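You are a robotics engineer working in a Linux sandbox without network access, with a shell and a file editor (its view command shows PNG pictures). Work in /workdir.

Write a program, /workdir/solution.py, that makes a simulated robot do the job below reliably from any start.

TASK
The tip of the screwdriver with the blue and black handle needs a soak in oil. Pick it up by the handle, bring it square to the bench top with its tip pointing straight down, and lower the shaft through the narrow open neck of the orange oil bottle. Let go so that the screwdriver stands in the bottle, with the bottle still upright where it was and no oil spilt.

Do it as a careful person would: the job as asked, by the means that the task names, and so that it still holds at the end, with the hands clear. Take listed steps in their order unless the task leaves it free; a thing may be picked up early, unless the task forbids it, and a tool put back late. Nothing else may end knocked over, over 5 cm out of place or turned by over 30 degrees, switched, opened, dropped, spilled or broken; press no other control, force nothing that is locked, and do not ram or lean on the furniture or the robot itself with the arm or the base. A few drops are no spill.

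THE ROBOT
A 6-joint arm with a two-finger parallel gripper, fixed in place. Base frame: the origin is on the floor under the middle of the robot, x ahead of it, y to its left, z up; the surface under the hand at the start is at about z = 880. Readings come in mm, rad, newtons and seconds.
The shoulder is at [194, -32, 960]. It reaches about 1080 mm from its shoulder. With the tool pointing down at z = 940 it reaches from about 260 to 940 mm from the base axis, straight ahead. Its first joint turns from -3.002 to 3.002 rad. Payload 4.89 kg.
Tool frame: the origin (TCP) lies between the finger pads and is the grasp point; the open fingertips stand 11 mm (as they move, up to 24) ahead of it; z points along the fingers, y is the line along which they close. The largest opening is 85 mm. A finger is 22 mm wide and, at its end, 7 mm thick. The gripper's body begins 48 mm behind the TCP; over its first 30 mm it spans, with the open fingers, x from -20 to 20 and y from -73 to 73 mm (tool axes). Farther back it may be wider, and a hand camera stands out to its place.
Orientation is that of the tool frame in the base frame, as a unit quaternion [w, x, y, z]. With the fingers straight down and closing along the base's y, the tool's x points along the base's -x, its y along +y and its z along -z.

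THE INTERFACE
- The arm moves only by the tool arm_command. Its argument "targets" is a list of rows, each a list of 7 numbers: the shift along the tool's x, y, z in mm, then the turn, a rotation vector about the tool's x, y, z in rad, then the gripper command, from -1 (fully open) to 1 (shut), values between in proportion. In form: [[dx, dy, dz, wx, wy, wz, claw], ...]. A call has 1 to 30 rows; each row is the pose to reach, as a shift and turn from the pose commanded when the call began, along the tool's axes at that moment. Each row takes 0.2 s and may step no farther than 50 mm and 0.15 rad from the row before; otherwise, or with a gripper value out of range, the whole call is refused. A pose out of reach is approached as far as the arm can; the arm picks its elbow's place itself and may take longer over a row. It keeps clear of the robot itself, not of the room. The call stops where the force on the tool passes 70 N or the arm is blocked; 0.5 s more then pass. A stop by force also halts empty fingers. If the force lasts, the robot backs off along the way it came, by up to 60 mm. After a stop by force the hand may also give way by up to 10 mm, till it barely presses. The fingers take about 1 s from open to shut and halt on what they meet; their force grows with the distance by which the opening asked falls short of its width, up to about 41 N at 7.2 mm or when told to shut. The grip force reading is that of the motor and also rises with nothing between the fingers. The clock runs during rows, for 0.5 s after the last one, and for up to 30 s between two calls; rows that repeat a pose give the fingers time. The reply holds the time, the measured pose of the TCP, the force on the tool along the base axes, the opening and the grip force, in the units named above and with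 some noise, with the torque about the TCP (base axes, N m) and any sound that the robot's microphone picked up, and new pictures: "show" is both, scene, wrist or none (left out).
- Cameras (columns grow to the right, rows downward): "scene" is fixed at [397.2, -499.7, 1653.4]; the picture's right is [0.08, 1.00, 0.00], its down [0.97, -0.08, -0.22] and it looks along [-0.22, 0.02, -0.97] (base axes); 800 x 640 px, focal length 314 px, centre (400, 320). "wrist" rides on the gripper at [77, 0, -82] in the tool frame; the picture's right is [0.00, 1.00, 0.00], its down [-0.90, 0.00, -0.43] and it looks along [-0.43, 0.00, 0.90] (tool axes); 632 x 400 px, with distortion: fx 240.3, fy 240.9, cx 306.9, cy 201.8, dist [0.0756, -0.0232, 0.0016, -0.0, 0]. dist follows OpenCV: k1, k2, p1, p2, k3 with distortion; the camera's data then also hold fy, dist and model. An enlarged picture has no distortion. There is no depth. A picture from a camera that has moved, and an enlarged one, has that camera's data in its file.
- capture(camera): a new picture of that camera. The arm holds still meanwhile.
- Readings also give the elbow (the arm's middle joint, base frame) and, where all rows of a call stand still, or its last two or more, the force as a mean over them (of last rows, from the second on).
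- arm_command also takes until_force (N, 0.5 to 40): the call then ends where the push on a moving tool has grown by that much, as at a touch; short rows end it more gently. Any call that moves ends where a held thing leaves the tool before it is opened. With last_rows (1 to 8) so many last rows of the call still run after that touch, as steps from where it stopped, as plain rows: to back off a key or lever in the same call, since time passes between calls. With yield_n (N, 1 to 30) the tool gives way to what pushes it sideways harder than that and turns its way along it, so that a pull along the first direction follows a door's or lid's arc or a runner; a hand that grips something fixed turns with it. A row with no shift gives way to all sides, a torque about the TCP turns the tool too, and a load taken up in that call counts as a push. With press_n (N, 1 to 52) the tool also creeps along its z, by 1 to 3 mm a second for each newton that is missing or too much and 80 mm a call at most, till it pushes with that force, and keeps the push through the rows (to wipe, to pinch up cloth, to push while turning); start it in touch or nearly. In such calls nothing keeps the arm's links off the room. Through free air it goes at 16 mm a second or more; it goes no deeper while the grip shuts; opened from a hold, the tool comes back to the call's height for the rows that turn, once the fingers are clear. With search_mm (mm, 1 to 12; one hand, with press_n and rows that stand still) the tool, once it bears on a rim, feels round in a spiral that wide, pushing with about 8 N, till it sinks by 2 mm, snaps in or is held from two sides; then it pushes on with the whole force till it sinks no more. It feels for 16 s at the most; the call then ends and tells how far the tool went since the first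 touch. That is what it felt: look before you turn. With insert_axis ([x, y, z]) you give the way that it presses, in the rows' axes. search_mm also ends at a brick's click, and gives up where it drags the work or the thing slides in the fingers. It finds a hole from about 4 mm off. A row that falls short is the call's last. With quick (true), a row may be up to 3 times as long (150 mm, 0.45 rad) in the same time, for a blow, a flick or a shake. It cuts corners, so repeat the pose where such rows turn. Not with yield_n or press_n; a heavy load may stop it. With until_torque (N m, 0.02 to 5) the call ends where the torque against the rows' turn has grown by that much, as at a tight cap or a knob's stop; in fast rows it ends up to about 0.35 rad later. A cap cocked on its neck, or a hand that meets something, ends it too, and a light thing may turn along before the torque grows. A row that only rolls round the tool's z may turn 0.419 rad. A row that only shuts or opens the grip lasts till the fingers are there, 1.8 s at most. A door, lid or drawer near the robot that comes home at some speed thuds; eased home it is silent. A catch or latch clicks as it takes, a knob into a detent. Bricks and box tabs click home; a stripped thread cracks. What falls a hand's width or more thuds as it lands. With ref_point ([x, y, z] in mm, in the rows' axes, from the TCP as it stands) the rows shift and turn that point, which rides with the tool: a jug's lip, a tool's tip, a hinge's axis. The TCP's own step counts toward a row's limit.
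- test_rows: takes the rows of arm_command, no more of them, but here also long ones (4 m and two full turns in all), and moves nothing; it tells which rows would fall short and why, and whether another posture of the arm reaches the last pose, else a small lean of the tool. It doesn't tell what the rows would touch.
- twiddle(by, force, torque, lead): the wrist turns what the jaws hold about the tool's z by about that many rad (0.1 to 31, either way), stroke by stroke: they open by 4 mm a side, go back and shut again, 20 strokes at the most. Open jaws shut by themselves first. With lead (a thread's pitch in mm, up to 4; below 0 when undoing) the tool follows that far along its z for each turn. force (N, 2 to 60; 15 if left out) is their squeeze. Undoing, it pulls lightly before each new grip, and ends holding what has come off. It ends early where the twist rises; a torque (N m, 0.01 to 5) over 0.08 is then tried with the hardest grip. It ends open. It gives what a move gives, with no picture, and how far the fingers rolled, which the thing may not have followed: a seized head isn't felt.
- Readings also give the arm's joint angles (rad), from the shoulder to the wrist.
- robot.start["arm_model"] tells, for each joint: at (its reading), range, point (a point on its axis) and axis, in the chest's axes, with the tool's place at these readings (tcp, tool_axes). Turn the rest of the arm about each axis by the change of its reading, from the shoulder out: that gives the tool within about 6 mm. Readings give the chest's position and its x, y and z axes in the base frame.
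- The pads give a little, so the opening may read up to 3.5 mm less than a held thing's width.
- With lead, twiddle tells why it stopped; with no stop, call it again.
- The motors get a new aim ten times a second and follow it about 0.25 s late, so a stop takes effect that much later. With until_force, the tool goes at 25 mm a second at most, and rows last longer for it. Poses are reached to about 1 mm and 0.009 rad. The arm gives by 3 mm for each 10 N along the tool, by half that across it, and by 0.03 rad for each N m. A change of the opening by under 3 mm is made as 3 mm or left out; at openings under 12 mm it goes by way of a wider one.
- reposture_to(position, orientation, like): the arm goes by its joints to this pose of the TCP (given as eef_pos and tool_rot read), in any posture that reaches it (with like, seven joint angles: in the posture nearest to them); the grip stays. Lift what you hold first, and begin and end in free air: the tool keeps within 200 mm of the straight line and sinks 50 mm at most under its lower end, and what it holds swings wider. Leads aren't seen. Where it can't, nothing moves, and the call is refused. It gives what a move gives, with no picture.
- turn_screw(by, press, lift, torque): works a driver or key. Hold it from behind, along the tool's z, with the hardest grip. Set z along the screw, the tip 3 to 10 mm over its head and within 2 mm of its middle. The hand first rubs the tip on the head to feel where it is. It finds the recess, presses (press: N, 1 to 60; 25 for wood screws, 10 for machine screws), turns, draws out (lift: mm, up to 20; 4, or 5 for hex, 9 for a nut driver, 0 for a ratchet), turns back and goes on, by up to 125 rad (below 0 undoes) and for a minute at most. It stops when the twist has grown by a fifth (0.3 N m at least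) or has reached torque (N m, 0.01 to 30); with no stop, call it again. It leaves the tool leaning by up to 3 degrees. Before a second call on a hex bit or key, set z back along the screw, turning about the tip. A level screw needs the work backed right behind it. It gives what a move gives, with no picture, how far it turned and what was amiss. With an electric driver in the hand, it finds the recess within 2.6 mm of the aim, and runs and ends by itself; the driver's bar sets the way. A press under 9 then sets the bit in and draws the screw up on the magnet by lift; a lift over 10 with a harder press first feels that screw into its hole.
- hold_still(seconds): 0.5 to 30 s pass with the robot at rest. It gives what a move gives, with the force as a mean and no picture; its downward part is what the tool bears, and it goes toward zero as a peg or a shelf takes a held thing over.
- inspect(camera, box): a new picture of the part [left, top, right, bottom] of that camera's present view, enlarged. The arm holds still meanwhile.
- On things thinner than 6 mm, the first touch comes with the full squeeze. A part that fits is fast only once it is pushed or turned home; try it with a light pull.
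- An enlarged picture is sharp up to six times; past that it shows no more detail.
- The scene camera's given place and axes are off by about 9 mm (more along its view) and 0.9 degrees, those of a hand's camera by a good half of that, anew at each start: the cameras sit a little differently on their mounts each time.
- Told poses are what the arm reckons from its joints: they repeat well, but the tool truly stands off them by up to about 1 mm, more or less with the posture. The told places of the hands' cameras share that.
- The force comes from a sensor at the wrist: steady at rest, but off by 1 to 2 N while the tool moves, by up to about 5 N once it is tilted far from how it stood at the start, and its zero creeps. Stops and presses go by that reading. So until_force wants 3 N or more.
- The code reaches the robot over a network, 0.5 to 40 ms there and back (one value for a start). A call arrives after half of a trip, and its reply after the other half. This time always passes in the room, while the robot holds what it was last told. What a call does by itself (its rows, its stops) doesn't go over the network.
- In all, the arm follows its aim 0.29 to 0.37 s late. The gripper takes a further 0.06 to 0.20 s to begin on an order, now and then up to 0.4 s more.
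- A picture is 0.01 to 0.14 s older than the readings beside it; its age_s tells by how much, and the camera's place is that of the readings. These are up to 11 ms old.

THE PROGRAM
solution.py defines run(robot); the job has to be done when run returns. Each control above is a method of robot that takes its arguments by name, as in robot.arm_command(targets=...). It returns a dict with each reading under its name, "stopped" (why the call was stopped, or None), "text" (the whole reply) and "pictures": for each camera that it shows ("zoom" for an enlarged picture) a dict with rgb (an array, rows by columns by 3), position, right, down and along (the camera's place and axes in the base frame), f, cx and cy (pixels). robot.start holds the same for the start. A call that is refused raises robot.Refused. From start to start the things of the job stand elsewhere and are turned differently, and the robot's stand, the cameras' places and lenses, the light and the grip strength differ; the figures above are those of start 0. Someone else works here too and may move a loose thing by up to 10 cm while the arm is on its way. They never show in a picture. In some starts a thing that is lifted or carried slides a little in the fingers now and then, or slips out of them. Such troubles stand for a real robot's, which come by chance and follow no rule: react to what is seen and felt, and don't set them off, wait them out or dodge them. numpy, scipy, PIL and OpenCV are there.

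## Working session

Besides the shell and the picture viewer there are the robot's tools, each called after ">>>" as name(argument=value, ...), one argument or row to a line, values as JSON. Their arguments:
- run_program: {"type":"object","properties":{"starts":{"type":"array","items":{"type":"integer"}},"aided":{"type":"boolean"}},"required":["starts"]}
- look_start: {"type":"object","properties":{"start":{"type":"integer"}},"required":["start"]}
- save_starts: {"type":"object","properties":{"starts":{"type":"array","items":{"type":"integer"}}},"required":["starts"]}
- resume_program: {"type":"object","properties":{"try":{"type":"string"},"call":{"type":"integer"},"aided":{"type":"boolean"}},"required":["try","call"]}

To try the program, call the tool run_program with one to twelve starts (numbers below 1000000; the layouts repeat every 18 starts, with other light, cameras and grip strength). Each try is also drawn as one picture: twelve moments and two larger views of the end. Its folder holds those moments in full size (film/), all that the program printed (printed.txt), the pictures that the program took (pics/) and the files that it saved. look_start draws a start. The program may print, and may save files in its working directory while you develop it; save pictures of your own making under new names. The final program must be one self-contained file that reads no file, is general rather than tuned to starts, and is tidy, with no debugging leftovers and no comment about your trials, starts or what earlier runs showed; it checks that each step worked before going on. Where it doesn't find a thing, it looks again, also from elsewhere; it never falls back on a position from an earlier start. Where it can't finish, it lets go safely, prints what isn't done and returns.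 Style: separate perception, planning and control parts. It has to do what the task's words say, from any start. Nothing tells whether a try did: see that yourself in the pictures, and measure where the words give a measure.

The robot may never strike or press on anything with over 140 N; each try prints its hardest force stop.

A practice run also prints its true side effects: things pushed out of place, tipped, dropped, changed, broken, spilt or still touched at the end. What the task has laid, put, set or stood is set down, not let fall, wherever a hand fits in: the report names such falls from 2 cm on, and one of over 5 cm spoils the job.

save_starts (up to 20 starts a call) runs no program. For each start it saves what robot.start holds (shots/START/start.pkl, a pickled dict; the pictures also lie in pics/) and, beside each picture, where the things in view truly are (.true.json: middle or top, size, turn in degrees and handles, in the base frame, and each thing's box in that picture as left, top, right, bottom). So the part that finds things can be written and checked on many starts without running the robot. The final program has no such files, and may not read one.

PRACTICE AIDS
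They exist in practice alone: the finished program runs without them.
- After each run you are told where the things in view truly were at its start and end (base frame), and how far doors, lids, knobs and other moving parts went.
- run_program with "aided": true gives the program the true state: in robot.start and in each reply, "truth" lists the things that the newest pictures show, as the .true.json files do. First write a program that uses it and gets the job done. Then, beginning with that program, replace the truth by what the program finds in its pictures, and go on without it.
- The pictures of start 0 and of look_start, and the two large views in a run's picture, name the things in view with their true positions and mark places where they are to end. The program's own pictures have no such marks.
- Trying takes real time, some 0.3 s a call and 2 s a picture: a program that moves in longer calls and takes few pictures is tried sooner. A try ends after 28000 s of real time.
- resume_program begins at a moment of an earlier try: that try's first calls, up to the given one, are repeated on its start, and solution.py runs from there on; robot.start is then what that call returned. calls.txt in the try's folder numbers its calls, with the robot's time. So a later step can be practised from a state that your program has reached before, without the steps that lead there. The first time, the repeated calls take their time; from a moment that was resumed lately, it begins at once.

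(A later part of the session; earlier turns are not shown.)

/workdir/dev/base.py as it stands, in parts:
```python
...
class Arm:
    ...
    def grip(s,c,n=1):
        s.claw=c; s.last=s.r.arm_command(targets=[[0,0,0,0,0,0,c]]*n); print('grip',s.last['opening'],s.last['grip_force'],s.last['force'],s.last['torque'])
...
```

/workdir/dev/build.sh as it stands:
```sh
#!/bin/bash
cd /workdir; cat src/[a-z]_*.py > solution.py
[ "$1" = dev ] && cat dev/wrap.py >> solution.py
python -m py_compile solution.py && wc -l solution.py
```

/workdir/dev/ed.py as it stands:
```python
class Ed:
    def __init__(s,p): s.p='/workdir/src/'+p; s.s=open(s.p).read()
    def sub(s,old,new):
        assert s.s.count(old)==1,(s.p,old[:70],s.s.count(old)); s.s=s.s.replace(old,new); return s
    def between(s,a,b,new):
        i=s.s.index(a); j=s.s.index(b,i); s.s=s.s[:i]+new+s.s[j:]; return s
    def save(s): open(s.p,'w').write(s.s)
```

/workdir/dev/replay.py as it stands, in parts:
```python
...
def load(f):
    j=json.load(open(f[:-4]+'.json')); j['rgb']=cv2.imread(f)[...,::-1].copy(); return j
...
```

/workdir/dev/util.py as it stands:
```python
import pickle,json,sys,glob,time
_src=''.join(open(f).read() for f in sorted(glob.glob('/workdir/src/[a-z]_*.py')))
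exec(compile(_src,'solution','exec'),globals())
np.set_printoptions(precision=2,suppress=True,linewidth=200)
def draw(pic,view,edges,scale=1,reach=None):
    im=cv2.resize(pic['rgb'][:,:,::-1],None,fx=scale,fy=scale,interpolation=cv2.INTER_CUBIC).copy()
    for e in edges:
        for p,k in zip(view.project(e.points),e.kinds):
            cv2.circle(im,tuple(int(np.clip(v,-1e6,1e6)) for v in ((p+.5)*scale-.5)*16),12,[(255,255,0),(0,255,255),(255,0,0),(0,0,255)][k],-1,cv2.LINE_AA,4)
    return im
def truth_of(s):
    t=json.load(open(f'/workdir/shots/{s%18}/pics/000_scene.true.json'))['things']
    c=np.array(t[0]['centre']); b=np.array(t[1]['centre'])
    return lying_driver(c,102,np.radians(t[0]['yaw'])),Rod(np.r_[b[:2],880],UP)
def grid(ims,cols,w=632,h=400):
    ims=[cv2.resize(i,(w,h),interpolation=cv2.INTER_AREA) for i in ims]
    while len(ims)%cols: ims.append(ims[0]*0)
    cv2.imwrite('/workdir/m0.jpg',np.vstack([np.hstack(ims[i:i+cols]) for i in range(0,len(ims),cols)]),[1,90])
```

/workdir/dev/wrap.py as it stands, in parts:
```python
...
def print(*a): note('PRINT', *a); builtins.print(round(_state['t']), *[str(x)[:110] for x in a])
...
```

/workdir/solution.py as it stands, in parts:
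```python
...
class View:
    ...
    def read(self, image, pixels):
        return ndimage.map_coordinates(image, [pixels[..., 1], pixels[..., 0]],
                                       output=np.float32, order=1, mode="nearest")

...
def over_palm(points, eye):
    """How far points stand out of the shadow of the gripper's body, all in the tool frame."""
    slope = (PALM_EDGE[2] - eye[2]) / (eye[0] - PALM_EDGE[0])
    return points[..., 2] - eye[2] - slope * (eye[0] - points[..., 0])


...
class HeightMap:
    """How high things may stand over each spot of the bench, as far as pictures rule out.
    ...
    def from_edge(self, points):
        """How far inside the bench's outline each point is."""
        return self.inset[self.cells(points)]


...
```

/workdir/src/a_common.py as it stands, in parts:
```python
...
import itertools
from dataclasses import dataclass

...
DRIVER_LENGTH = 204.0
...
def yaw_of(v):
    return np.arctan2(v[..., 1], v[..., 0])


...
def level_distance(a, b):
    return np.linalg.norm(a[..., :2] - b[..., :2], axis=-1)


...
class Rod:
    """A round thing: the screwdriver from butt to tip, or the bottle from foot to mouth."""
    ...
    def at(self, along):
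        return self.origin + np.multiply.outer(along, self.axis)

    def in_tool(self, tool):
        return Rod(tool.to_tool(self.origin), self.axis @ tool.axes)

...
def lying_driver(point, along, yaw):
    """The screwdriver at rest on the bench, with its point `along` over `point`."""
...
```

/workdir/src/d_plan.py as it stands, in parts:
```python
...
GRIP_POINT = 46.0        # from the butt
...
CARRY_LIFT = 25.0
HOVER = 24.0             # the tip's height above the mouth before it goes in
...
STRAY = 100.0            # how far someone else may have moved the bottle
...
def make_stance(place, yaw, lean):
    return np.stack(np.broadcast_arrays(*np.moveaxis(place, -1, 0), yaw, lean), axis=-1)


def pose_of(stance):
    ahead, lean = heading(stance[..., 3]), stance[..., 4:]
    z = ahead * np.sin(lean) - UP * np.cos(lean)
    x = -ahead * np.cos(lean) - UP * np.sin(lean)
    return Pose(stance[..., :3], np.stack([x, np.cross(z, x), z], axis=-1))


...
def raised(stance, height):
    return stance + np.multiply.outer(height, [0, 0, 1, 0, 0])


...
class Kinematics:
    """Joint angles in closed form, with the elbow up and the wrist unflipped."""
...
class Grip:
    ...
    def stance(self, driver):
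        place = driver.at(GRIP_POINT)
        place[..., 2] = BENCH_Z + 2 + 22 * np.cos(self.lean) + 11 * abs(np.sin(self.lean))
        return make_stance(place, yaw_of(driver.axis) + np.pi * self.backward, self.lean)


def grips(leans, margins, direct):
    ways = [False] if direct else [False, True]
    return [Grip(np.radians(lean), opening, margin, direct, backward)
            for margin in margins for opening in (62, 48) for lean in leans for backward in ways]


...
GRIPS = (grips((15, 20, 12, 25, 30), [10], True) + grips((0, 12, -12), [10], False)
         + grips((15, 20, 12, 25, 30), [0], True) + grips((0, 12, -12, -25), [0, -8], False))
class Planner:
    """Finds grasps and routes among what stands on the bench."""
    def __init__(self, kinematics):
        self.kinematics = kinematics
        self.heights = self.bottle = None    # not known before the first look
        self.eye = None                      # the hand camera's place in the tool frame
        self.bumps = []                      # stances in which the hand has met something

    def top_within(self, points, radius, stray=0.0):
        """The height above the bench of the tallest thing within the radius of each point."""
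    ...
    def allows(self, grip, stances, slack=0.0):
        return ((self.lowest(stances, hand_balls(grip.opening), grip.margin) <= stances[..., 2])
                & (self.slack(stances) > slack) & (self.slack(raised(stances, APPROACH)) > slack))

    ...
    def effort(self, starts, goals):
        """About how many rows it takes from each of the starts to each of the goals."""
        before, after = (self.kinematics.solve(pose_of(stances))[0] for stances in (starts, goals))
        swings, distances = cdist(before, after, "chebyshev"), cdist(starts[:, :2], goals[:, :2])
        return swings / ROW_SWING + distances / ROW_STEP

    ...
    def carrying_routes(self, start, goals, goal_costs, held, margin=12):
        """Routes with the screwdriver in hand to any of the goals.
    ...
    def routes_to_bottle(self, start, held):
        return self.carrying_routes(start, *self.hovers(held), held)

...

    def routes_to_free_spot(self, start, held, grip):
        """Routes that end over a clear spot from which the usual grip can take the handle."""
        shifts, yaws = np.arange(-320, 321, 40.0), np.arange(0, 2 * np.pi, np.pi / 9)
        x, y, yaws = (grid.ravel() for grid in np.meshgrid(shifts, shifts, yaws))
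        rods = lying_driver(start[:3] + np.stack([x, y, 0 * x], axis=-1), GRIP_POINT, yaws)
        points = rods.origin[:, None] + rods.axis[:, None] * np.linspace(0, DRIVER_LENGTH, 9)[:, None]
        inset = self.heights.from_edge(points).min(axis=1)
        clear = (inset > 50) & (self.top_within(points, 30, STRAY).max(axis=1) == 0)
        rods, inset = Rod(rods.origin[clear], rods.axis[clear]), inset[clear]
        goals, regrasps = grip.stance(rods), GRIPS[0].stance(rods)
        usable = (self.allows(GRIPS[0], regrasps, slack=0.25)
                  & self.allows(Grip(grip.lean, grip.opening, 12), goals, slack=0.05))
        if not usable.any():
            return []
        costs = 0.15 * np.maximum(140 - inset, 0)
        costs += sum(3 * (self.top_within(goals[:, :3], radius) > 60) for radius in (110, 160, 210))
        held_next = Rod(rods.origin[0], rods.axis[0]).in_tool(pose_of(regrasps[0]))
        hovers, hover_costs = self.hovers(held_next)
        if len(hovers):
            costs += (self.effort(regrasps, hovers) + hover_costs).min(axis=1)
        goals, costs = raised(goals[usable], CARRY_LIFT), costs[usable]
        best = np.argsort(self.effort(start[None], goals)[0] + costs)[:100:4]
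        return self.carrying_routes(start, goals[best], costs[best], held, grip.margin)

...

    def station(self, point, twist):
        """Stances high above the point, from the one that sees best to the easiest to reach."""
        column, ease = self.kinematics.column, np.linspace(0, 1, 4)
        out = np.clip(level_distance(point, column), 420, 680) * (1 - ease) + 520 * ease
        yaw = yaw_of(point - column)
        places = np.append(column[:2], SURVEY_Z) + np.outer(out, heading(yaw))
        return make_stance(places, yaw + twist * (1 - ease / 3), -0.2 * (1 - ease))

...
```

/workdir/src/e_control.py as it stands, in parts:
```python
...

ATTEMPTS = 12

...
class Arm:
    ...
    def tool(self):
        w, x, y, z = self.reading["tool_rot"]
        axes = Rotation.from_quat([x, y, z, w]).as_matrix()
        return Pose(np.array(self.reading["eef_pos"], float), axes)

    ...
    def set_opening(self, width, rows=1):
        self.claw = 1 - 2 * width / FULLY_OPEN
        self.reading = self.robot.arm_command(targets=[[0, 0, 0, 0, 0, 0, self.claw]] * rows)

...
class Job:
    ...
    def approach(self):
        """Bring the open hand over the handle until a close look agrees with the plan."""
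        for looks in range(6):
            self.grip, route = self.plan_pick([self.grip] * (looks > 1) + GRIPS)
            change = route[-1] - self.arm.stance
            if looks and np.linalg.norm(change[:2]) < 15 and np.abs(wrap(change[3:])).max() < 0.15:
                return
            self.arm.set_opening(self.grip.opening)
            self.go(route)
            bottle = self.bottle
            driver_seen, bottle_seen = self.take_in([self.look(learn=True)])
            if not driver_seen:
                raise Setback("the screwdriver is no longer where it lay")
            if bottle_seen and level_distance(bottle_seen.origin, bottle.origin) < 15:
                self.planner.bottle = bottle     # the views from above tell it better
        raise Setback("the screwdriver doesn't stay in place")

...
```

```bash
cd /workdir && cp solution.py dev/final_v2.py && python3 - <<'EOF'
exec(open('dev/ed.py').read())
Ed('d_plan.py').sub('''        self.bumps = []                      # stances in which the hand has met something
''','''        self.bumps = []                      # stances in which the hand has met something
        self.tried_spots = []                # where it has laid the screwdriver down before
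''').sub('''        return make_stance(place, yaw_of(driver.axis) + np.pi * self.backward, self.lean)
''','''        return make_stance(place, yaw_of(driver.axis) + np.pi * self.backward, self.lean)

    @property
    def held(self):
        """The screwdriver in the tool frame when it is taken this way."""
        driver = lying_driver(np.zeros(3), 0.0, 0.0)
        return driver.in_tool(pose_of(self.stance(driver)))
''').between('''    def routes_to_free_spot(''','''    def station(self''','''    def sees_mouth(self, grip):
        """Whether, with that grip, the camera will see the bottle's mouth past the hand."""
        return over_palm(grip.held.at(DRIVER_LENGTH + HOVER), self.eye) > 22

    def routes_to_free_spot(self, start, held, grip):
        """Routes that end over a clear spot from which a direct grip can take the handle."""
        direct = next((g for g in GRIPS if g.direct and self.sees_mouth(g)), GRIPS[0])
        shifts, yaws = np.arange(-320, 321, 40.0), np.arange(0, 2 * np.pi, np.pi / 9)
        x, y, yaws = (grid.ravel() for grid in np.meshgrid(shifts, shifts, yaws))
        rods = lying_driver(start[:3] + np.stack([x, y, 0 * x], axis=-1), GRIP_POINT, yaws)
        points = rods.origin[:, None] + rods.axis[:, None] * np.linspace(0, DRIVER_LENGTH, 9)[:, None]
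        inset = self.heights.from_edge(points).min(axis=1)
        clear = (inset > 50) & (self.top_within(points, 30, STRAY).max(axis=1) == 0)
        rods, inset = Rod(rods.origin[clear], rods.axis[clear]), inset[clear]
        goals, regrasps = grip.stance(rods), direct.stance(rods)
        usable = (self.allows(direct, regrasps, slack=0.25)
                  & self.allows(replace(grip, margin=12), goals, slack=0.05))
        if not usable.any():
            return []
        costs = 0.15 * np.maximum(140 - inset, 0)
        costs += 15 * ~self.allows(replace(direct, margin=30), regrasps)
        costs += sum(3 * (self.top_within(goals[:, :3], radius) > 60) for radius in (110, 160, 210))
        costs += sum(25 * (level_distance(goals, spot) < 70) for spot in self.tried_spots)
        hovers, hover_costs = self.hovers(direct.held)
        if len(hovers):
            costs += (self.effort(regrasps, hovers) + hover_costs).min(axis=1)
        goals, costs = raised(goals[usable], CARRY_LIFT), costs[usable]
        best = np.argsort(self.effort(start[None], goals)[0] + costs)[:100:4]
        return self.carrying_routes(start, goals[best], costs[best], held, grip.margin)

    def serves(self, grip, driver):
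        """Whether there is room for the grip, and a way to carry the screwdriver on with it."""
        stance = grip.stance(driver)
        if not self.allows(grip, stance):
            return False
        if grip.direct:
            return self.sees_mouth(grip) and bool(self.routes_to_bottle(stance, grip.held))
        return bool(self.routes_to_free_spot(stance, grip.held, grip))

''').save()
Ed('a_common.py').sub('from dataclasses import dataclass','from dataclasses import dataclass, replace').save()
Ed('e_control.py').sub('''        self.arm.set_opening(self.grip.opening)
        self.held = None

    # ---- the bottle''','''        self.arm.set_opening(self.grip.opening)
        self.held = None
        self.planner.tried_spots.append(self.arm.tool.place)

    # ---- the bottle''').sub('ATTEMPTS = 12','ATTEMPTS = 15').save()
EOF
cat > dev/laytest.py <<'EOF'
exec(open('dev/util.py').read())
S=pickle.load(open('dev/last_surveys.pkl','rb')); st=pickle.load(open('shots/0/start.pkl','rb'))
def planner(rec):
    h,inset,b,eye,d=rec; P=Planner(Kinematics(st)); H=HeightMap.__new__(HeightMap); H.height,H.inset,H.widened=h,inset,{}; H.spots=np.zeros((*h.shape,3)); P.heights,P.bottle,P.eye=H,Rod(**b),eye; return P,Rod(**d)
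Ps=[planner(s[1]) for s in S]
for k,(P,d) in enumerate(Ps):
    g=next(g for g in GRIPS if P.serves(g,d))
    if g.direct: print(k,'direct'); continue
    assert np.allclose(g.held.origin,d.in_tool(pose_of(g.stance(d))).origin,atol=1.5)
    t=time.time(); r=P.routes_to_free_spot(g.stance(d),g.held,g)[0]; t=time.time()-t
    laid=lying_driver(r[-1][:3].copy(),GRIP_POINT,r[-1][3]-np.pi*g.backward)
    print(k,r[-1],round(t,2),[int(next(q for q in GRIPS if Q.serves(q,laid)).direct) for Q,_ in Ps])
EOF
python3 dev/laytest.py
```

```text
0 [ 313.17 -407.3   929.     -2.79    0.  ] 0.11 [1, 1, 1, 1, 1, 1, 1, 1]
1 [ 313.94 -527.92  929.      2.79    0.  ] 0.11 [1, 1, 1, 1, 1, 1, 1, 1]
2 direct
3 [ 309.84 -426.8   929.     -2.79    0.  ] 0.1 [1, 1, 1, 1, 1, 1, 1, 1]
4 direct
5 [ 312.54 -426.8   929.     -2.79    0.  ] 0.1 [1, 1, 1, 1, 1, 1, 1, 1]
6 [ 313.11 -426.56  929.     -2.79    0.  ] 0.09 [1, 1, 1, 1, 1, 1, 1, 1]
7 direct
```

```bash
cd /workdir && bash dev/build.sh && python3 -m pyflakes solution.py 2>&1 | head; awk 'length>104' solution.py | wc -l
```

```text
1532 solution.py
python3.13: No module named pyflakes
0
```

>>> run_program(
  starts=[2016,2027,2028,2029,2030,2031,2033,3004,3006,3007,3008,3009],
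  aided=false,
)

```text
start 2016: the program ran to its end; ended at 98 s after 85 calls; force stops 0; side effects: none; picture: runs/028_start2016/film.png
truly, at the start (base frame, mm): cross screwdriver middle [327.0, -517.0, 895.0], turned 119.0 degrees; oil bottle middle [507.0, -299.0, 927.0], turned 129.0 degrees; 6 mm hex key middle [600.0, -145.0, 883.0], turned 125.0 degrees; nozzle cap middle [651.0, -269.0, 899.0], turned -45.0 degrees; 5 mm hex key middle [647.0, -106.0, 883.0], turned 125.0 degrees; 4 mm hex key middle [695.0, -67.0, 882.0], turned 125.0 degrees; oil can middle [804.0, -365.0, 973.0], turned -105.0 degrees; spares bin middle [592.0, -521.0, 942.0], turned -135.0 degrees
truly, at the end (base frame, mm): cross screwdriver middle [499.0, -295.0, 986.0], turned -89.0 degrees; oil bottle middle [507.0, -299.0, 927.0], turned 129.0 degrees; spares bin middle [592.0, -521.0, 942.0], turned -135.0 degrees; nozzle cap middle [651.0, -269.0, 899.0], turned -45.0 degrees; 6 mm hex key middle [600.0, -145.0, 883.0], turned 125.0 degrees; tape measure middle [479.0, -691.0, 913.0], turned -125.0 degrees; 5 mm hex key middle [647.0, -106.0, 883.0], turned 125.0 degrees; oil can middle [804.0, -365.0, 973.0], turned -105.0 degrees
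The screwdriver stands in the bottle.

start 2027: the program ran to its end; ended at 98 s after 85 calls; force stops 0; side effects: none; picture: runs/028_start2027/film.png
truly, at the start (base frame, mm): cross screwdriver middle [159.0, -377.0, 895.0], turned -123.0 degrees; oil bottle middle [442.0, -307.0, 927.0], turned -21.0 degrees; nozzle cap middle [615.0, -304.0, 899.0], turned -45.0 degrees; spares bin middle [557.0, -556.0, 942.0], turned -135.0 degrees
truly, at the end (base frame, mm): cross screwdriver middle [432.0, -308.0, 986.0], turned -55.0 degrees; oil bottle middle [442.0, -307.0, 927.0], turned -21.0 degrees; spares bin middle [557.0, -556.0, 942.0], turned -135.0 degrees; nozzle cap middle [615.0, -304.0, 899.0], turned -45.0 degrees; tape measure middle [443.0, -726.0, 913.0], turned -125.0 degrees; oil can middle [769.0, -400.0, 973.0], turned -105.0 degrees
The screwdriver stands in the bottle.

start 2028: the program ran to its end; ended at 109 s after 86 calls; force stops 0; side effects: none; picture: runs/028_start2028/film.png
truly, at the start (base frame, mm): cross screwdriver middle [49.0, -564.0, 895.0], turned 109.0 degrees; oil bottle middle [368.0, -249.0, 927.0], turned -106.0 degrees; vice jaw middle [744.0, 275.0, 950.0], slid to -0.0 (shut 0.0, open 80.0); vice screw bar middle [691.0, 328.0, 926.0], turned to -0.0 degrees (shut 0.0, open 200.0); 4 mm hex key middle [675.0, -117.0, 882.0], turned 125.0 degrees; 5 mm hex key middle [627.0, -156.0, 883.0], turned 125.0 degrees
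truly, at the end (base frame, mm): cross screwdriver middle [359.0, -248.0, 986.0], turned -77.0 degrees; oil bottle middle [368.0, -249.0, 927.0], turned -106.0 degrees; nozzle cap middle [615.0, -304.0, 899.0], turned -45.0 degrees; 6 mm hex key middle [580.0, -195.0, 883.0], turned 125.0 degrees; spares bin middle [556.0, -556.0, 942.0], turned -135.0 degrees
truly, parts that move: vice jaw slides from 0 (shut) to 80 (open) mm: -0 at the start, -0 to -0 on the way, -0 at the end; vice screw bar turns from 0 (shut) to 200 (open) degrees: -0 at the start, -0 to -0 on the way, -0 at the end
The screwdriver stands in the bottle.

start 2029: the program ran to its end; ended at 53 s after 46 calls; force stops 0; side effects: none; picture: runs/028_start2029/film.png
truly, at the start (base frame, mm): cross screwdriver middle [226.0, -435.0, 895.0], turned 145.0 degrees; oil bottle middle [412.0, -196.0, 927.0], turned 165.0 degrees; safety goggles middle [224.0, -761.0, 917.0], turned -135.0 degrees
truly, at the end (base frame, mm): cross screwdriver middle [402.0, -194.0, 986.0], turned -79.0 degrees; oil bottle middle [412.0, -196.0, 927.0], turned 165.0 degrees; nozzle cap middle [651.0, -339.0, 899.0], turned -45.0 degrees
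The screwdriver stands in the bottle.

start 2030: the program ran to its end; ended at 55 s after 53 calls; force stops 0; side effects: none; picture: runs/028_start2030/film.png
truly, at the start (base frame, mm): cross screwdriver middle [165.0, -483.0, 895.0], turned -22.0 degrees; oil bottle middle [315.0, -288.0, 927.0], turned 19.0 degrees; safety goggles middle [189.0, -726.0, 917.0], turned -135.0 degrees
truly, at the end (base frame, mm): cross screwdriver middle [323.0, -295.0, 986.0], turned 83.0 degrees; oil bottle middle [315.0, -288.0, 927.0], turned 19.0 degrees; 6 mm hex key middle [501.0, -116.0, 883.0], turned 125.0 degrees; nozzle cap middle [615.0, -304.0, 899.0], turned -45.0 degrees; 5 mm hex key middle [548.0, -77.0, 883.0], turned 125.0 degrees; spares bin middle [557.0, -556.0, 942.0], turned -135.0 degrees
The screwdriver stands in the bottle.

start 2031: the program ran to its end; ended at 60 s after 53 calls; force stops 0; side effects: none; picture: runs/028_start2031/film.png
truly, at the start (base frame, mm): cross screwdriver middle [194.0, -428.0, 895.0], turned -30.0 degrees; oil bottle middle [443.0, -274.0, 927.0], turned 118.0 degrees
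truly, at the end (base frame, mm): cross screwdriver middle [434.0, -274.0, 986.0], turned -52.0 degrees; oil bottle middle [443.0, -274.0, 927.0], turned 118.0 degrees; nozzle cap middle [615.0, -304.0, 899.0], turned -45.0 degrees; spares bin middle [556.0, -556.0, 942.0], turned -135.0 degrees; oil can middle [769.0, -401.0, 973.0], turned -105.0 degrees
The screwdriver stands in the bottle.

start 2033: the program ran to its end; ended at 133 s after 116 calls; force stops 0; side effects: none; picture: runs/028_start2033/film.png
truly, at the start (base frame, mm): cross screwdriver middle [224.0, -448.0, 895.0], turned -95.0 degrees; oil bottle middle [492.0, -262.0, 927.0], turned 108.0 degrees
truly, at the end (base frame, mm): cross screwdriver middle [481.0, -265.0, 985.0], turned 72.0 degrees; oil bottle middle [492.0, -262.0, 927.0], turned 108.0 degrees; spares bin middle [592.0, -521.0, 942.0], turned -135.0 degrees; nozzle cap middle [651.0, -268.0, 899.0], turned -45.0 degrees; tape measure middle [479.0, -690.0, 913.0], turned -125.0 degrees; oil can middle [804.0, -365.0, 973.0], turned -105.0 degrees
Starting over: the screwdriver slipped out of the fingers.
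Starting over: the screwdriver slipped out of the fingers.
The screwdriver stands in the bottle.

start 3004: the program ran to its end; ended at 100 s after 86 calls; force stops 0; side effects: none; picture: runs/028_start3004/film.png
truly, at the start (base frame, mm): cross screwdriver middle [43.0, -629.0, 895.0], turned -81.0 degrees; oil bottle middle [481.0, -365.0, 927.0], turned 22.0 degrees; 4 mm hex key middle [687.0, -105.0, 882.0], turned 125.0 degrees; vice jaw middle [814.0, 275.0, 950.0], slid to -0.0 (shut 0.0, open 80.0); 5 mm hex key middle [639.0, -144.0, 883.0], turned 125.0 degrees
truly, at the end (base frame, mm): cross screwdriver middle [472.0, -363.0, 986.0], turned -81.0 degrees; oil bottle middle [481.0, -365.0, 927.0], turned 22.0 degrees; spares bin middle [627.0, -556.0, 942.0], turned -135.0 degrees; tape measure middle [514.0, -726.0, 913.0], turned -125.0 degrees; nozzle cap middle [686.0, -304.0, 899.0], turned -45.0 degrees; safety goggles middle [259.0, -726.0, 917.0], turned -135.0 degrees; 6 mm hex key middle [592.0, -183.0, 883.0], turned 125.0 degrees
truly, parts that move: vice jaw slides from 0 (shut) to 80 (open) mm: -0 at the start, -0 to -0 on the way, -0 at the end
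Starting over: the screwdriver slipped out of the fingers.
The screwdriver stands in the bottle.

start 3006: the program ran to its end; ended at 53 s after 46 calls; force stops 0; side effects: none; picture: runs/028_start3006/film.png
truly, at the start (base frame, mm): cross screwdriver middle [328.0, -517.0, 895.0], turned 119.0 degrees; oil bottle middle [507.0, -299.0, 927.0], turned 129.0 degrees; safety goggles middle [224.0, -691.0, 917.0], turned -135.0 degrees; insulating tape middle [106.0, -813.0, 889.0], turned -45.0 degrees; tape measure middle [479.0, -690.0, 913.0], turned -125.0 degrees
truly, at the end (base frame, mm): cross screwdriver middle [496.0, -297.0, 986.0], turned -66.0 degrees; oil bottle middle [507.0, -299.0, 927.0], turned 129.0 degrees; spares bin middle [592.0, -521.0, 942.0], turned -135.0 degrees; nozzle cap middle [651.0, -268.0, 899.0], turned -45.0 degrees; 6 mm hex key middle [600.0, -145.0, 883.0], turned 125.0 degrees; tape measure middle [479.0, -690.0, 913.0], turned -125.0 degrees; oil can middle [804.0, -365.0, 973.0], turned -105.0 degrees; 5 mm hex key middle [647.0, -105.0, 883.0], turned 125.0 degrees
The screwdriver stands in the bottle.

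start 3007: the program ran to its end; ended at 106 s after 85 calls; force stops 0; side effects: none; picture: runs/028_start3007/film.png
truly, at the start (base frame, mm): cross screwdriver middle [61.0, -574.0, 895.0], turned 137.0 degrees; oil bottle middle [427.0, -253.0, 927.0], turned 151.0 degrees
truly, at the end (base frame, mm): cross screwdriver middle [418.0, -250.0, 986.0], turned -74.0 degrees; oil bottle middle [427.0, -253.0, 927.0], turned 150.0 degrees; spares bin middle [592.0, -521.0, 942.0], turned -135.0 degrees; nozzle cap middle [651.0, -269.0, 899.0], turned -45.0 degrees; 6 mm hex key middle [606.0, -150.0, 883.0], turned 125.0 degrees
Starting over: the screwdriver slipped out of the fingers.
The screwdriver stands in the bottle.

start 3008: the program ran to its end; ended at 102 s after 85 calls; force stops 0; side effects: none; picture: runs/028_start3008/film.png
truly, at the start (base frame, mm): cross screwdriver middle [373.0, -224.0, 895.0], turned 132.0 degrees; oil bottle middle [588.0, 69.0, 927.0], turned -72.0 degrees
truly, at the end (base frame, mm): cross screwdriver middle [579.0, 63.0, 986.0], turned -26.0 degrees; oil bottle middle [588.0, 69.0, 927.0], turned -72.0 degrees; 6 mm hex key middle [701.0, -3.0, 883.0], turned 125.0 degrees; 5 mm hex key middle [748.0, 36.0, 883.0], turned 125.0 degrees; nozzle cap middle [651.0, -269.0, 899.0], turned -45.0 degrees; 4 mm hex key middle [796.0, 74.0, 882.0], turned 125.0 degrees; bench grinder wheels middle [974.0, -83.0, 1005.0], turned to 0.0 degrees (shut 0.0, open 180.0); vice jaw middle [779.0, 310.0, 950.0], slid to -0.0 (shut 0.0, open 80.0); left workbench drawer middle [728.0, -60.0, 741.0], slid to 0.0 (shut 0.0, open 385.0)
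truly, parts that move: bench grinder wheels turns from 0 (shut) to 180 (open) degrees: 0 at the start, 0 to 0 on the way, 0 at the end; vice jaw slides from 0 (shut) to 80 (open) mm: -0 at the start, -0 to -0 on the way, -0 at the end; right workbench drawer slides from 0 (shut) to 385 (open) mm: 0 at the start, 0 to 0 on the way, 0 at the end; left workbench drawer slides from 0 (shut) to 385 (open) mm: 0 at the start, 0 to 0 on the way, 0 at the end; bench grinder switch turns from -7 (shut) to 7 (open) degrees: -7 at the start, -7 to -7 on the way, -7 at the end; vice screw bar turns from 0 (shut) to 200 (open) degrees: -0 at the start, -0 to -0 on the way, -0 at the end
The screwdriver stands in the bottle.

start 3009: the program ran to its end; ended at 55 s after 46 calls; force stops 0; side effects: none; picture: runs/028_start3009/film.png
truly, at the start (base frame, mm): cross screwdriver middle [404.0, -162.0, 895.0], turned 100.0 degrees; oil bottle middle [519.0, -310.0, 927.0], turned 134.0 degrees
truly, at the end (base frame, mm): cross screwdriver middle [527.0, -304.0, 986.0], turned 176.0 degrees; oil bottle middle [519.0, -310.0, 927.0], turned 134.0 degrees; nozzle cap middle [651.0, -269.0, 899.0], turned -45.0 degrees; 6 mm hex key middle [682.0, -22.0, 883.0], turned 125.0 degrees; spares bin middle [592.0, -521.0, 942.0], turned -135.0 degrees; oil can middle [804.0, -365.0, 973.0], turned -105.0 degrees; 5 mm hex key middle [729.0, 17.0, 883.0], turned 125.0 degrees
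The screwdriver stands in the bottle.
```

```bash
cd /workdir && cp solution.py dev/final_v3.py && python3 dev/ends.py 'runs/028_*'; cat dev/ends.py
```

```text
import sys,glob,cv2,numpy as np
ims=[]
for d in sorted(glob.glob(sys.argv[1])):
    f=sorted(glob.glob(d+'/pics/*wrist.png'))[-1]; w=cv2.imread(f)
    film=cv2.imread(d+'/film.png'); big=film[600:,:640]
    im=np.vstack([cv2.resize(big,(400,250),interpolation=cv2.INTER_AREA),cv2.resize(w[100:,100:532],(400,250),interpolation=cv2.INTER_AREA)])
    im=np.hstack([cv2.resize(film[600:,640:],(300,188),interpolation=cv2.INTER_AREA),cv2.resize(w[100:,166:466],(188,188),interpolation=cv2.INTER_AREA)])
    cv2.putText(im,d.split('start')[1],(4,16),0,.6,(0,0,255),2); ims.append(im)
while len(ims)%3: ims.append(ims[0]*0)
cv2.imwrite('m0.jpg',np.vstack([np.hstack(ims[i:i+3]) for i in range(0,len(ims),3)]),[1,90])
```

View /workdir/m0.jpg

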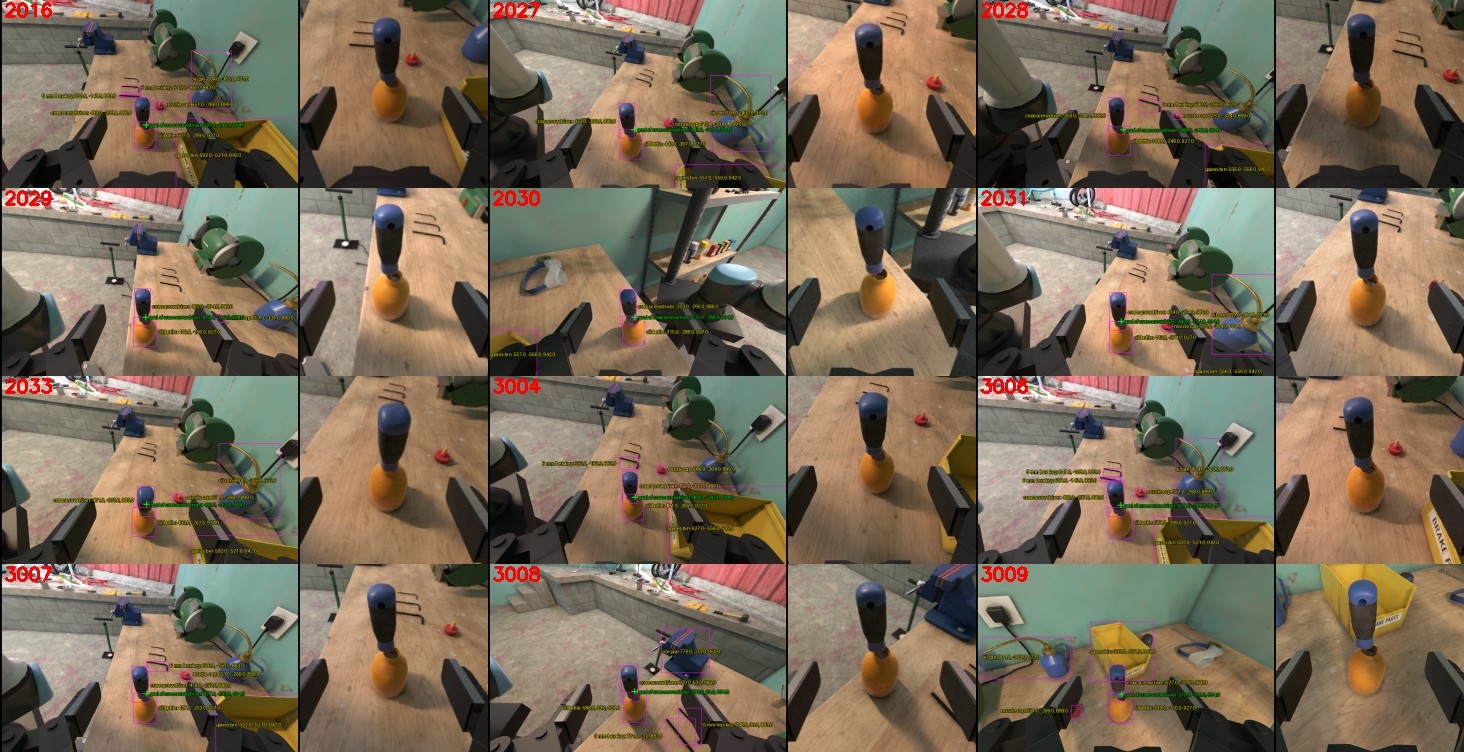

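>>> run_program(
  starts=[3010,3011,3012,3013,3014,3015,3016,123457,234568,345679,456790,567901],
  aided=false,
)

```text
start 3010: the program ran to its end; ended at 55 s after 46 calls; force stops 0; side effects: none; picture: runs/029_start3010/film.png
truly, at the start (base frame, mm): cross screwdriver middle [447.0, -352.0, 895.0], turned -176.0 degrees; oil bottle middle [483.0, -97.0, 927.0], turned -62.0 degrees; vice jaw middle [743.0, 275.0, 950.0], slid to -0.0 (shut 0.0, open 80.0); vice screw bar middle [691.0, 328.0, 926.0], turned to -0.0 degrees (shut 0.0, open 200.0); 6 mm hex key middle [654.0, -50.0, 883.0], turned 125.0 degrees; 5 mm hex key middle [701.0, -11.0, 883.0], turned 125.0 degrees; 4 mm hex key middle [749.0, 28.0, 882.0], turned 125.0 degrees
truly, at the end (base frame, mm): cross screwdriver middle [473.0, -96.0, 986.0], turned -58.0 degrees; oil bottle middle [483.0, -97.0, 927.0], turned -62.0 degrees; nozzle cap middle [615.0, -304.0, 899.0], turned -45.0 degrees; 6 mm hex key middle [654.0, -50.0, 883.0], turned 125.0 degrees; 5 mm hex key middle [701.0, -11.0, 883.0], turned 125.0 degrees
truly, parts that move: vice jaw slides from 0 (shut) to 80 (open) mm: -0 at the start, -0 to -0 on the way, -0 at the end; vice screw bar turns from 0 (shut) to 200 (open) degrees: -0 at the start, -0 to -0 on the way, -0 at the end; bench grinder wheels turns from 0 (shut) to 180 (open) degrees: 0 at the start, 0 to 0 on the way, 0 at the end; bench grinder switch turns from -7 (shut) to 7 (open) degrees: -7 at the start, -7 to -7 on the way, -7 at the end
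The screwdriver stands in the bottle.

start 3011: the program ran to its end; ended at 60 s after 53 calls; force stops 0; side effects: none; picture: runs/029_start3011/film.png
truly, at the start (base frame, mm): cross screwdriver middle [101.0, -507.0, 895.0], turned 39.0 degrees; oil bottle middle [591.0, -329.0, 927.0], turned -98.0 degrees; safety goggles middle [224.0, -691.0, 917.0], turned -135.0 degrees
truly, at the end (base frame, mm): cross screwdriver middle [597.0, -320.0, 986.0], turned -178.0 degrees; oil bottle middle [591.0, -329.0, 927.0], turned -98.0 degrees; nozzle cap middle [651.0, -268.0, 899.0], turned -45.0 degrees; 6 mm hex key middle [554.0, -150.0, 883.0], turned 125.0 degrees; 5 mm hex key middle [601.0, -111.0, 883.0], turned 125.0 degrees; 4 mm hex key middle [649.0, -73.0, 882.0], turned 125.0 degrees; oil can middle [804.0, -365.0, 973.0], turned -105.0 degrees; spares bin middle [592.0, -521.0, 942.0], turned -135.0 degrees; bench grinder plug middle [925.0, -401.0, 1080.0], turned -135.0 degrees
truly, parts that move: bench grinder wheels turns from 0 (shut) to 180 (open) degrees: 0 at the start, 0 to 0 on the way, 0 at the end
The screwdriver stands in the bottle.

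start 3012: the program ran to its end; ended at 52 s after 46 calls; force stops 0; side effects: none; picture: runs/029_start3012/film.png
truly, at the start (base frame, mm): cross screwdriver middle [398.0, -235.0, 895.0], turned -146.0 degrees; oil bottle middle [718.0, -118.0, 927.0], turned -36.0 degrees; nozzle cap middle [615.0, -233.0, 899.0], turned -45.0 degrees; oil can middle [769.0, -330.0, 973.0], turned -105.0 degrees; spares bin middle [557.0, -486.0, 942.0], turned -135.0 degrees; 6 mm hex key middle [682.0, 49.0, 883.0], turned 125.0 degrees; bench grinder plug middle [890.0, -366.0, 1080.0], turned -135.0 degrees
truly, at the end (base frame, mm): cross screwdriver middle [709.0, -110.0, 986.0], turned -87.0 degrees; oil bottle middle [718.0, -118.0, 927.0], turned -36.0 degrees; nozzle cap middle [615.0, -233.0, 899.0], turned -45.0 degrees; 6 mm hex key middle [682.0, 49.0, 883.0], turned 125.0 degrees; bench grinder wheels middle [938.0, -47.0, 1005.0], turned to 0.0 degrees (shut 0.0, open 180.0); oil can middle [769.0, -330.0, 973.0], turned -105.0 degrees; bench grinder plug middle [890.0, -366.0, 1080.0], turned -135.0 degrees; 5 mm hex key middle [729.0, 88.0, 883.0], turned 125.0 degrees; bench grinder switch middle [885.0, 6.0, 908.0], turned to -7.0 degrees (shut -7.0, open 7.0); 4 mm hex key middle [777.0, 127.0, 882.0], turned 125.0 degrees; bench grinder cord middle [909.0, -287.0, 919.0]; left workbench drawer middle [693.0, -24.0, 741.0], slid to 0.0 (shut 0.0, open 385.0); spares bin middle [557.0, -486.0, 942.0], turned -135.0 degrees
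truly, parts that move: bench grinder wheels turns from 0 (shut) to 180 (open) degrees: 0 at the start, 0 to 0 on the way, 0 at the end; bench grinder switch turns from -7 (shut) to 7 (open) degrees: -7 at the start, -7 to -7 on the way, -7 at the end; left workbench drawer slides from 0 (shut) to 385 (open) mm: 0 at the start, 0 to 0 on the way, 0 at the end; right workbench drawer slides from 0 (shut) to 385 (open) mm: 0 at the start, 0 to 0 on the way, 0 at the end
The screwdriver stands in the bottle.

start 3013: the program ran to its end; ended at 135 s after 116 calls; force stops 0; side effects: none; picture: runs/029_start3013/film.png
truly, at the start (base frame, mm): cross screwdriver middle [371.0, -433.0, 895.0], turned -1.0 degrees; oil bottle middle [330.0, -245.0, 927.0], turned 121.0 degrees; nozzle cap middle [651.0, -268.0, 899.0], turned -45.0 degrees; spares bin middle [592.0, -521.0, 942.0], turned -135.0 degrees
truly, at the end (base frame, mm): cross screwdriver middle [330.0, -253.0, 986.0], turned 131.0 degrees; oil bottle middle [330.0, -245.0, 927.0], turned 121.0 degrees; nozzle cap middle [651.0, -268.0, 899.0], turned -45.0 degrees; 6 mm hex key middle [605.0, -99.0, 883.0], turned 125.0 degrees; spares bin middle [592.0, -521.0, 942.0], turned -135.0 degrees
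Starting over: the screwdriver slipped out of the fingers.
Starting over: the screwdriver slipped out of the fingers.
The screwdriver stands in the bottle.

start 3014: the program ran to its end; ended at 101 s after 84 calls; force stops 0; side effects: none; picture: runs/029_start3014/film.png
truly, at the start (base frame, mm): cross screwdriver middle [304.0, -385.0, 895.0], turned 26.0 degrees; oil bottle middle [734.0, -156.0, 927.0], turned 134.0 degrees
truly, at the end (base frame, mm): cross screwdriver middle [731.0, -152.0, 986.0], turned -62.0 degrees; oil bottle middle [734.0, -156.0, 927.0], turned 134.0 degrees; nozzle cap middle [651.0, -269.0, 899.0], turned -45.0 degrees; 6 mm hex key middle [685.0, -19.0, 883.0], turned 125.0 degrees; 5 mm hex key middle [732.0, 20.0, 883.0], turned 125.0 degrees; oil can middle [804.0, -365.0, 973.0], turned -105.0 degrees; bench grinder wheels middle [974.0, -83.0, 1005.0], turned to 0.0 degrees (shut 0.0, open 180.0); bench grinder plug middle [925.0, -402.0, 1080.0], turned -135.0 degrees; 4 mm hex key middle [780.0, 59.0, 882.0], turned 125.0 degrees; bench grinder switch middle [920.0, -29.0, 908.0], turned to -7.0 degrees (shut -7.0, open 7.0); bench grinder cord middle [944.0, -323.0, 919.0]; spares bin middle [592.0, -521.0, 942.0], turned -135.0 degrees
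truly, parts that move: bench grinder wheels turns from 0 (shut) to 180 (open) degrees: 0 at the start, 0 to 0 on the way, 0 at the end; bench grinder switch turns from -7 (shut) to 7 (open) degrees: -7 at the start, -7 to -7 on the way, -7 at the end
Starting over: the screwdriver slipped out of the fingers.
The screwdriver stands in the bottle.

start 3015: the program ran to its end; ended at 105 s after 86 calls; force stops 0; side effects: none; picture: runs/029_start3015/film.png
truly, at the start (base frame, mm): cross screwdriver middle [172.0, -500.0, 895.0], turned 84.0 degrees; oil bottle middle [500.0, -228.0, 927.0], turned -12.0 degrees; 6 mm hex key middle [702.0, -72.0, 883.0], turned 125.0 degrees; 5 mm hex key middle [749.0, -33.0, 883.0], turned 125.0 degrees
truly, at the end (base frame, mm): cross screwdriver middle [505.0, -221.0, 986.0], turned 171.0 degrees; oil bottle middle [500.0, -228.0, 927.0], turned -12.0 degrees; 6 mm hex key middle [702.0, -72.0, 883.0], turned 125.0 degrees; nozzle cap middle [651.0, -339.0, 899.0], turned -45.0 degrees; 5 mm hex key middle [749.0, -33.0, 883.0], turned 125.0 degrees
The screwdriver stands in the bottle.

start 3016: the program ran to its end; ended at 61 s after 47 calls; force stops 0; side effects: none; picture: runs/029_start3016/film.png
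truly, at the start (base frame, mm): cross screwdriver middle [318.0, -426.0, 895.0], turned 76.0 degrees; oil bottle middle [634.0, -141.0, 927.0], turned -117.0 degrees
truly, at the end (base frame, mm): cross screwdriver middle [638.0, -132.0, 986.0], turned -162.0 degrees; oil bottle middle [634.0, -141.0, 927.0], turned -117.0 degrees; 6 mm hex key middle [716.0, -59.0, 883.0], turned 125.0 degrees; 5 mm hex key middle [763.0, -20.0, 883.0], turned 125.0 degrees; 4 mm hex key middle [810.0, 18.0, 882.0], turned 125.0 degrees; nozzle cap middle [651.0, -339.0, 899.0], turned -45.0 degrees; vice jaw middle [779.0, 239.0, 950.0], slid to -0.0 (shut 0.0, open 80.0); bench grinder switch middle [920.0, -100.0, 908.0], turned to -7.0 degrees (shut -7.0, open 7.0); bench grinder wheels middle [974.0, -153.0, 1005.0], turned to 0.0 degrees (shut 0.0, open 180.0)
truly, parts that move: bench grinder wheels turns from 0 (shut) to 180 (open) degrees: 0 at the start, 0 to 0 on the way, 0 at the end; bench grinder switch turns from -7 (shut) to 7 (open) degrees: -7 at the start, -7 to -7 on the way, -7 at the end; vice jaw slides from 0 (shut) to 80 (open) mm: -0 at the start, -0 to -0 on the way, -0 at the end
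The screwdriver stands in the bottle.

start 123457: the program ran to its end; ended at 52 s after 46 calls; force stops 0; side effects: none; picture: runs/029_start123457/film.png
truly, at the start (base frame, mm): cross screwdriver middle [226.0, -435.0, 895.0], turned 145.0 degrees; oil bottle middle [412.0, -196.0, 927.0], turned 165.0 degrees; 6 mm hex key middle [650.0, -125.0, 883.0], turned 125.0 degrees; 5 mm hex key middle [697.0, -86.0, 883.0], turned 125.0 degrees; 4 mm hex key middle [745.0, -47.0, 882.0], turned 125.0 degrees; nozzle cap middle [651.0, -339.0, 899.0], turned -45.0 degrees; vice jaw middle [779.0, 240.0, 950.0], slid to -0.0 (shut 0.0, open 80.0)
truly, at the end (base frame, mm): cross screwdriver middle [403.0, -194.0, 986.0], turned -87.0 degrees; oil bottle middle [412.0, -196.0, 927.0], turned 165.0 degrees; nozzle cap middle [651.0, -339.0, 899.0], turned -45.0 degrees
truly, parts that move: vice jaw slides from 0 (shut) to 80 (open) mm: -0 at the start, -0 to -0 on the way, -0 at the end
The screwdriver stands in the bottle.

start 234568: the program ran to its end; ended at 61 s after 47 calls; force stops 0; side effects: none; picture: runs/029_start234568/film.png
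truly, at the start (base frame, mm): cross screwdriver middle [318.0, -426.0, 895.0], turned 76.0 degrees; oil bottle middle [634.0, -140.0, 927.0], turned -117.0 degrees; 6 mm hex key middle [716.0, -59.0, 883.0], turned 125.0 degrees; 5 mm hex key middle [763.0, -20.0, 883.0], turned 125.0 degrees; vice jaw middle [779.0, 240.0, 950.0], slid to -0.0 (shut 0.0, open 80.0); 4 mm hex key middle [810.0, 19.0, 882.0], turned 125.0 degrees; vice screw bar middle [726.0, 292.0, 926.0], turned to -0.0 degrees (shut 0.0, open 200.0)
truly, at the end (base frame, mm): cross screwdriver middle [638.0, -132.0, 986.0], turned -175.0 degrees; oil bottle middle [634.0, -140.0, 927.0], turned -117.0 degrees; 6 mm hex key middle [716.0, -59.0, 883.0], turned 125.0 degrees; 5 mm hex key middle [763.0, -20.0, 883.0], turned 125.0 degrees; nozzle cap middle [651.0, -339.0, 899.0], turned -45.0 degrees; vice jaw middle [779.0, 240.0, 950.0], slid to -0.0 (shut 0.0, open 80.0); bench grinder switch middle [920.0, -100.0, 908.0], turned to -7.0 degrees (shut -7.0, open 7.0); bench grinder wheels middle [974.0, -153.0, 1005.0], turned to 0.0 degrees (shut 0.0, open 180.0); vice screw bar middle [726.0, 292.0, 926.0], turned to -0.0 degrees (shut 0.0, open 200.0)
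truly, parts that move: vice jaw slides from 0 (shut) to 80 (open) mm: -0 at the start, -0 to -0 on the way, -0 at the end; vice screw bar turns from 0 (shut) to 200 (open) degrees: -0 at the start, -0 to -0 on the way, -0 at the end; bench grinder wheels turns from 0 (shut) to 180 (open) degrees: 0 at the start, 0 to 0 on the way, 0 at the end; bench grinder switch turns from -7 (shut) to 7 (open) degrees: -7 at the start, -7 to -7 on the way, -7 at the end
The screwdriver stands in the bottle.

start 345679: the program ran to its end; ended at 94 s after 84 calls; force stops 0; side effects: none; picture: runs/029_start345679/film.png
truly, at the start (base frame, mm): cross screwdriver middle [371.0, -433.0, 895.0], turned -1.0 degrees; oil bottle middle [330.0, -245.0, 927.0], turned 121.0 degrees; safety goggles middle [224.0, -691.0, 917.0], turned -135.0 degrees
truly, at the end (base frame, mm): cross screwdriver middle [336.0, -253.0, 986.0], turned 60.0 degrees; oil bottle middle [330.0, -245.0, 927.0], turned 121.0 degrees; nozzle cap middle [651.0, -269.0, 899.0], turned -45.0 degrees; 6 mm hex key middle [605.0, -99.0, 883.0], turned 125.0 degrees; spares bin middle [592.0, -521.0, 942.0], turned -135.0 degrees
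Starting over: the screwdriver slipped out of the fingers.
The screwdriver stands in the bottle.

start 456790: the program ran to its end; ended at 52 s after 46 calls; force stops 0; side effects: none; picture: runs/029_start456790/film.png
truly, at the start (base frame, mm): cross screwdriver middle [447.0, -352.0, 895.0], turned -176.0 degrees; oil bottle middle [483.0, -97.0, 927.0], turned -62.0 degrees; spares bin middle [556.0, -556.0, 942.0], turned -135.0 degrees; nozzle cap middle [615.0, -304.0, 899.0], turned -45.0 degrees
truly, at the end (base frame, mm): cross screwdriver middle [473.0, -99.0, 986.0], turned -48.0 degrees; oil bottle middle [483.0, -97.0, 927.0], turned -62.0 degrees; nozzle cap middle [615.0, -304.0, 899.0], turned -45.0 degrees; 6 mm hex key middle [654.0, -50.0, 883.0], turned 125.0 degrees; 5 mm hex key middle [701.0, -11.0, 883.0], turned 125.0 degrees
truly, parts that move: bench grinder wheels turns from 0 (shut) to 180 (open) degrees: 0 at the start, 0 to 0 on the way, 0 at the end; bench grinder switch turns from -7 (shut) to 7 (open) degrees: -7 at the start, -7 to -7 on the way, -7 at the end
The screwdriver stands in the bottle.

start 567901: the program ran to its end; ended at 178 s after 137 calls; force stops 0; side effects: none; picture: runs/029_start567901/film.png
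truly, at the start (base frame, mm): cross screwdriver middle [61.0, -574.0, 895.0], turned 137.0 degrees; oil bottle middle [427.0, -253.0, 927.0], turned 151.0 degrees; 6 mm hex key middle [606.0, -150.0, 883.0], turned 125.0 degrees; nozzle cap middle [651.0, -268.0, 899.0], turned -45.0 degrees; 5 mm hex key middle [653.0, -111.0, 883.0], turned 125.0 degrees; 4 mm hex key middle [701.0, -73.0, 882.0], turned 125.0 degrees
truly, at the end (base frame, mm): cross screwdriver middle [419.0, -250.0, 986.0], turned -73.0 degrees; oil bottle middle [427.0, -253.0, 927.0], turned 151.0 degrees; nozzle cap middle [651.0, -268.0, 899.0], turned -45.0 degrees; spares bin middle [592.0, -521.0, 942.0], turned -135.0 degrees; 6 mm hex key middle [606.0, -150.0, 883.0], turned 125.0 degrees
Starting over: the handle isn't between the fingers.
The screwdriver stands in the bottle.
```

```bash
cd /workdir && awk '{printf "%s:%s:%s ", $1,$2,substr($4,1,4)}' runs/029_start567901/calls.txt | fold -w 220; echo; python3 - <<'EOF'
exec(open('dev/util.py').read())
import os
fs=sorted(glob.glob('runs/029_start567901/pics/*_wrist.png'))
print([os.path.basename(f)[:3] for f in fs])
EOF
```

```text
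1:0.1:capt 2:0.2:capt 3:0.9:test 4:4.2:arm_ 5:4.2:capt 6:4.4:test 7:6.3:arm_ 8:6.3:capt 9:6.5:test 10:8.2:arm_ 11:8.2:capt 12:10.6:test 13:13.3:arm_ 14:13.3:capt 15:13.5:test 16:15.8:arm_ 17:15.8:capt 18:16.1:test 19:18.
1:arm_ 20:18.1:capt 21:22.2:test 22:23.6:arm_ 23:28.7:arm_ 24:28.7:capt 25:29.8:test 26:30.8:arm_ 27:36.1:arm_ 28:36.1:capt 29:37.4:test 30:38.9:arm_ 31:39.0:capt 32:42.7:arm_ 33:43.6:arm_ 34:43.6:capt 35:46.2:arm_ 36:47
.7:arm_ 37:47.8:capt 38:47.8:capt 39:48.3:test 40:53.8:arm_ 41:53.8:capt 42:53.9:test 43:55.8:arm_ 44:55.8:capt 45:55.8:test 46:57.8:arm_ 47:57.8:capt 48:59.8:test 49:62.7:arm_ 50:62.8:capt 51:62.8:test 52:65.1:arm_ 53:6
5.2:capt 54:65.2:test 55:67.2:arm_ 56:67.2:capt 57:71.0:test 58:71.0:test 59:71.0:capt 60:72.4:test 61:73.6:arm_ 62:73.6:capt 63:75.1:test 64:80.6:arm_ 65:80.7:capt 66:82.2:test 67:86.4:arm_ 68:86.4:capt 69:88.2:test 70:
89.5:arm_ 71:93.2:arm_ 72:93.2:capt 73:94.9:test 74:95.8:arm_ 75:101.2:arm_ 76:101.2:capt 77:102.9:test 78:104.4:arm_ 79:104.4:capt 80:108.1:arm_ 81:109.0:arm_ 82:109.0:capt 83:110.8:arm_ 84:110.8:test 85:113.3:arm_ 86:1
16.3:arm_ 87:117.2:arm_ 88:118.4:arm_ 89:119.7:arm_ 90:122.2:arm_ 91:123.5:arm_ 92:123.5:capt 93:123.6:capt 94:124.0:test 95:128.8:arm_ 96:128.8:capt 97:128.8:test 98:130.5:arm_ 99:130.6:capt 100:130.6:test 101:132.1:arm
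_ 102:132.2:capt 103:134.2:test 104:137.1:arm_ 105:137.2:capt 106:137.2:test 107:138.9:arm_ 108:138.9:capt 109:139.0:test 110:140.5:arm_ 111:140.5:capt 112:143.9:test 113:145.6:arm_ 114:147.7:arm_ 115:147.8:capt 116:148.
8:test 117:150.3:arm_ 118:150.3:capt 119:153.9:arm_ 120:154.9:arm_ 121:154.9:capt 122:156.7:arm_ 123:156.7:test 124:160.2:arm_ 125:160.2:capt 126:160.3:insp 127:166.5:arm_ 128:166.5:capt 129:168.1:arm_ 130:169.2:arm_ 131
:170.4:arm_ 132:171.5:arm_ 133:173.0:arm_ 134:175.3:arm_ 135:176.8:hold 136:176.9:capt 137:178.4:arm_ 
['000', '001', '005', '009', '012', '016', '019', '022', '028', '033', '036', '040', '044', '049', '052', '055', '059', '063', '066', '070', '073', '077', '081', '086', '091', '094', '098', '110', '114', '118', '121', '124', '128', '131', '136', '139', '142', '147', '151', '160']
```

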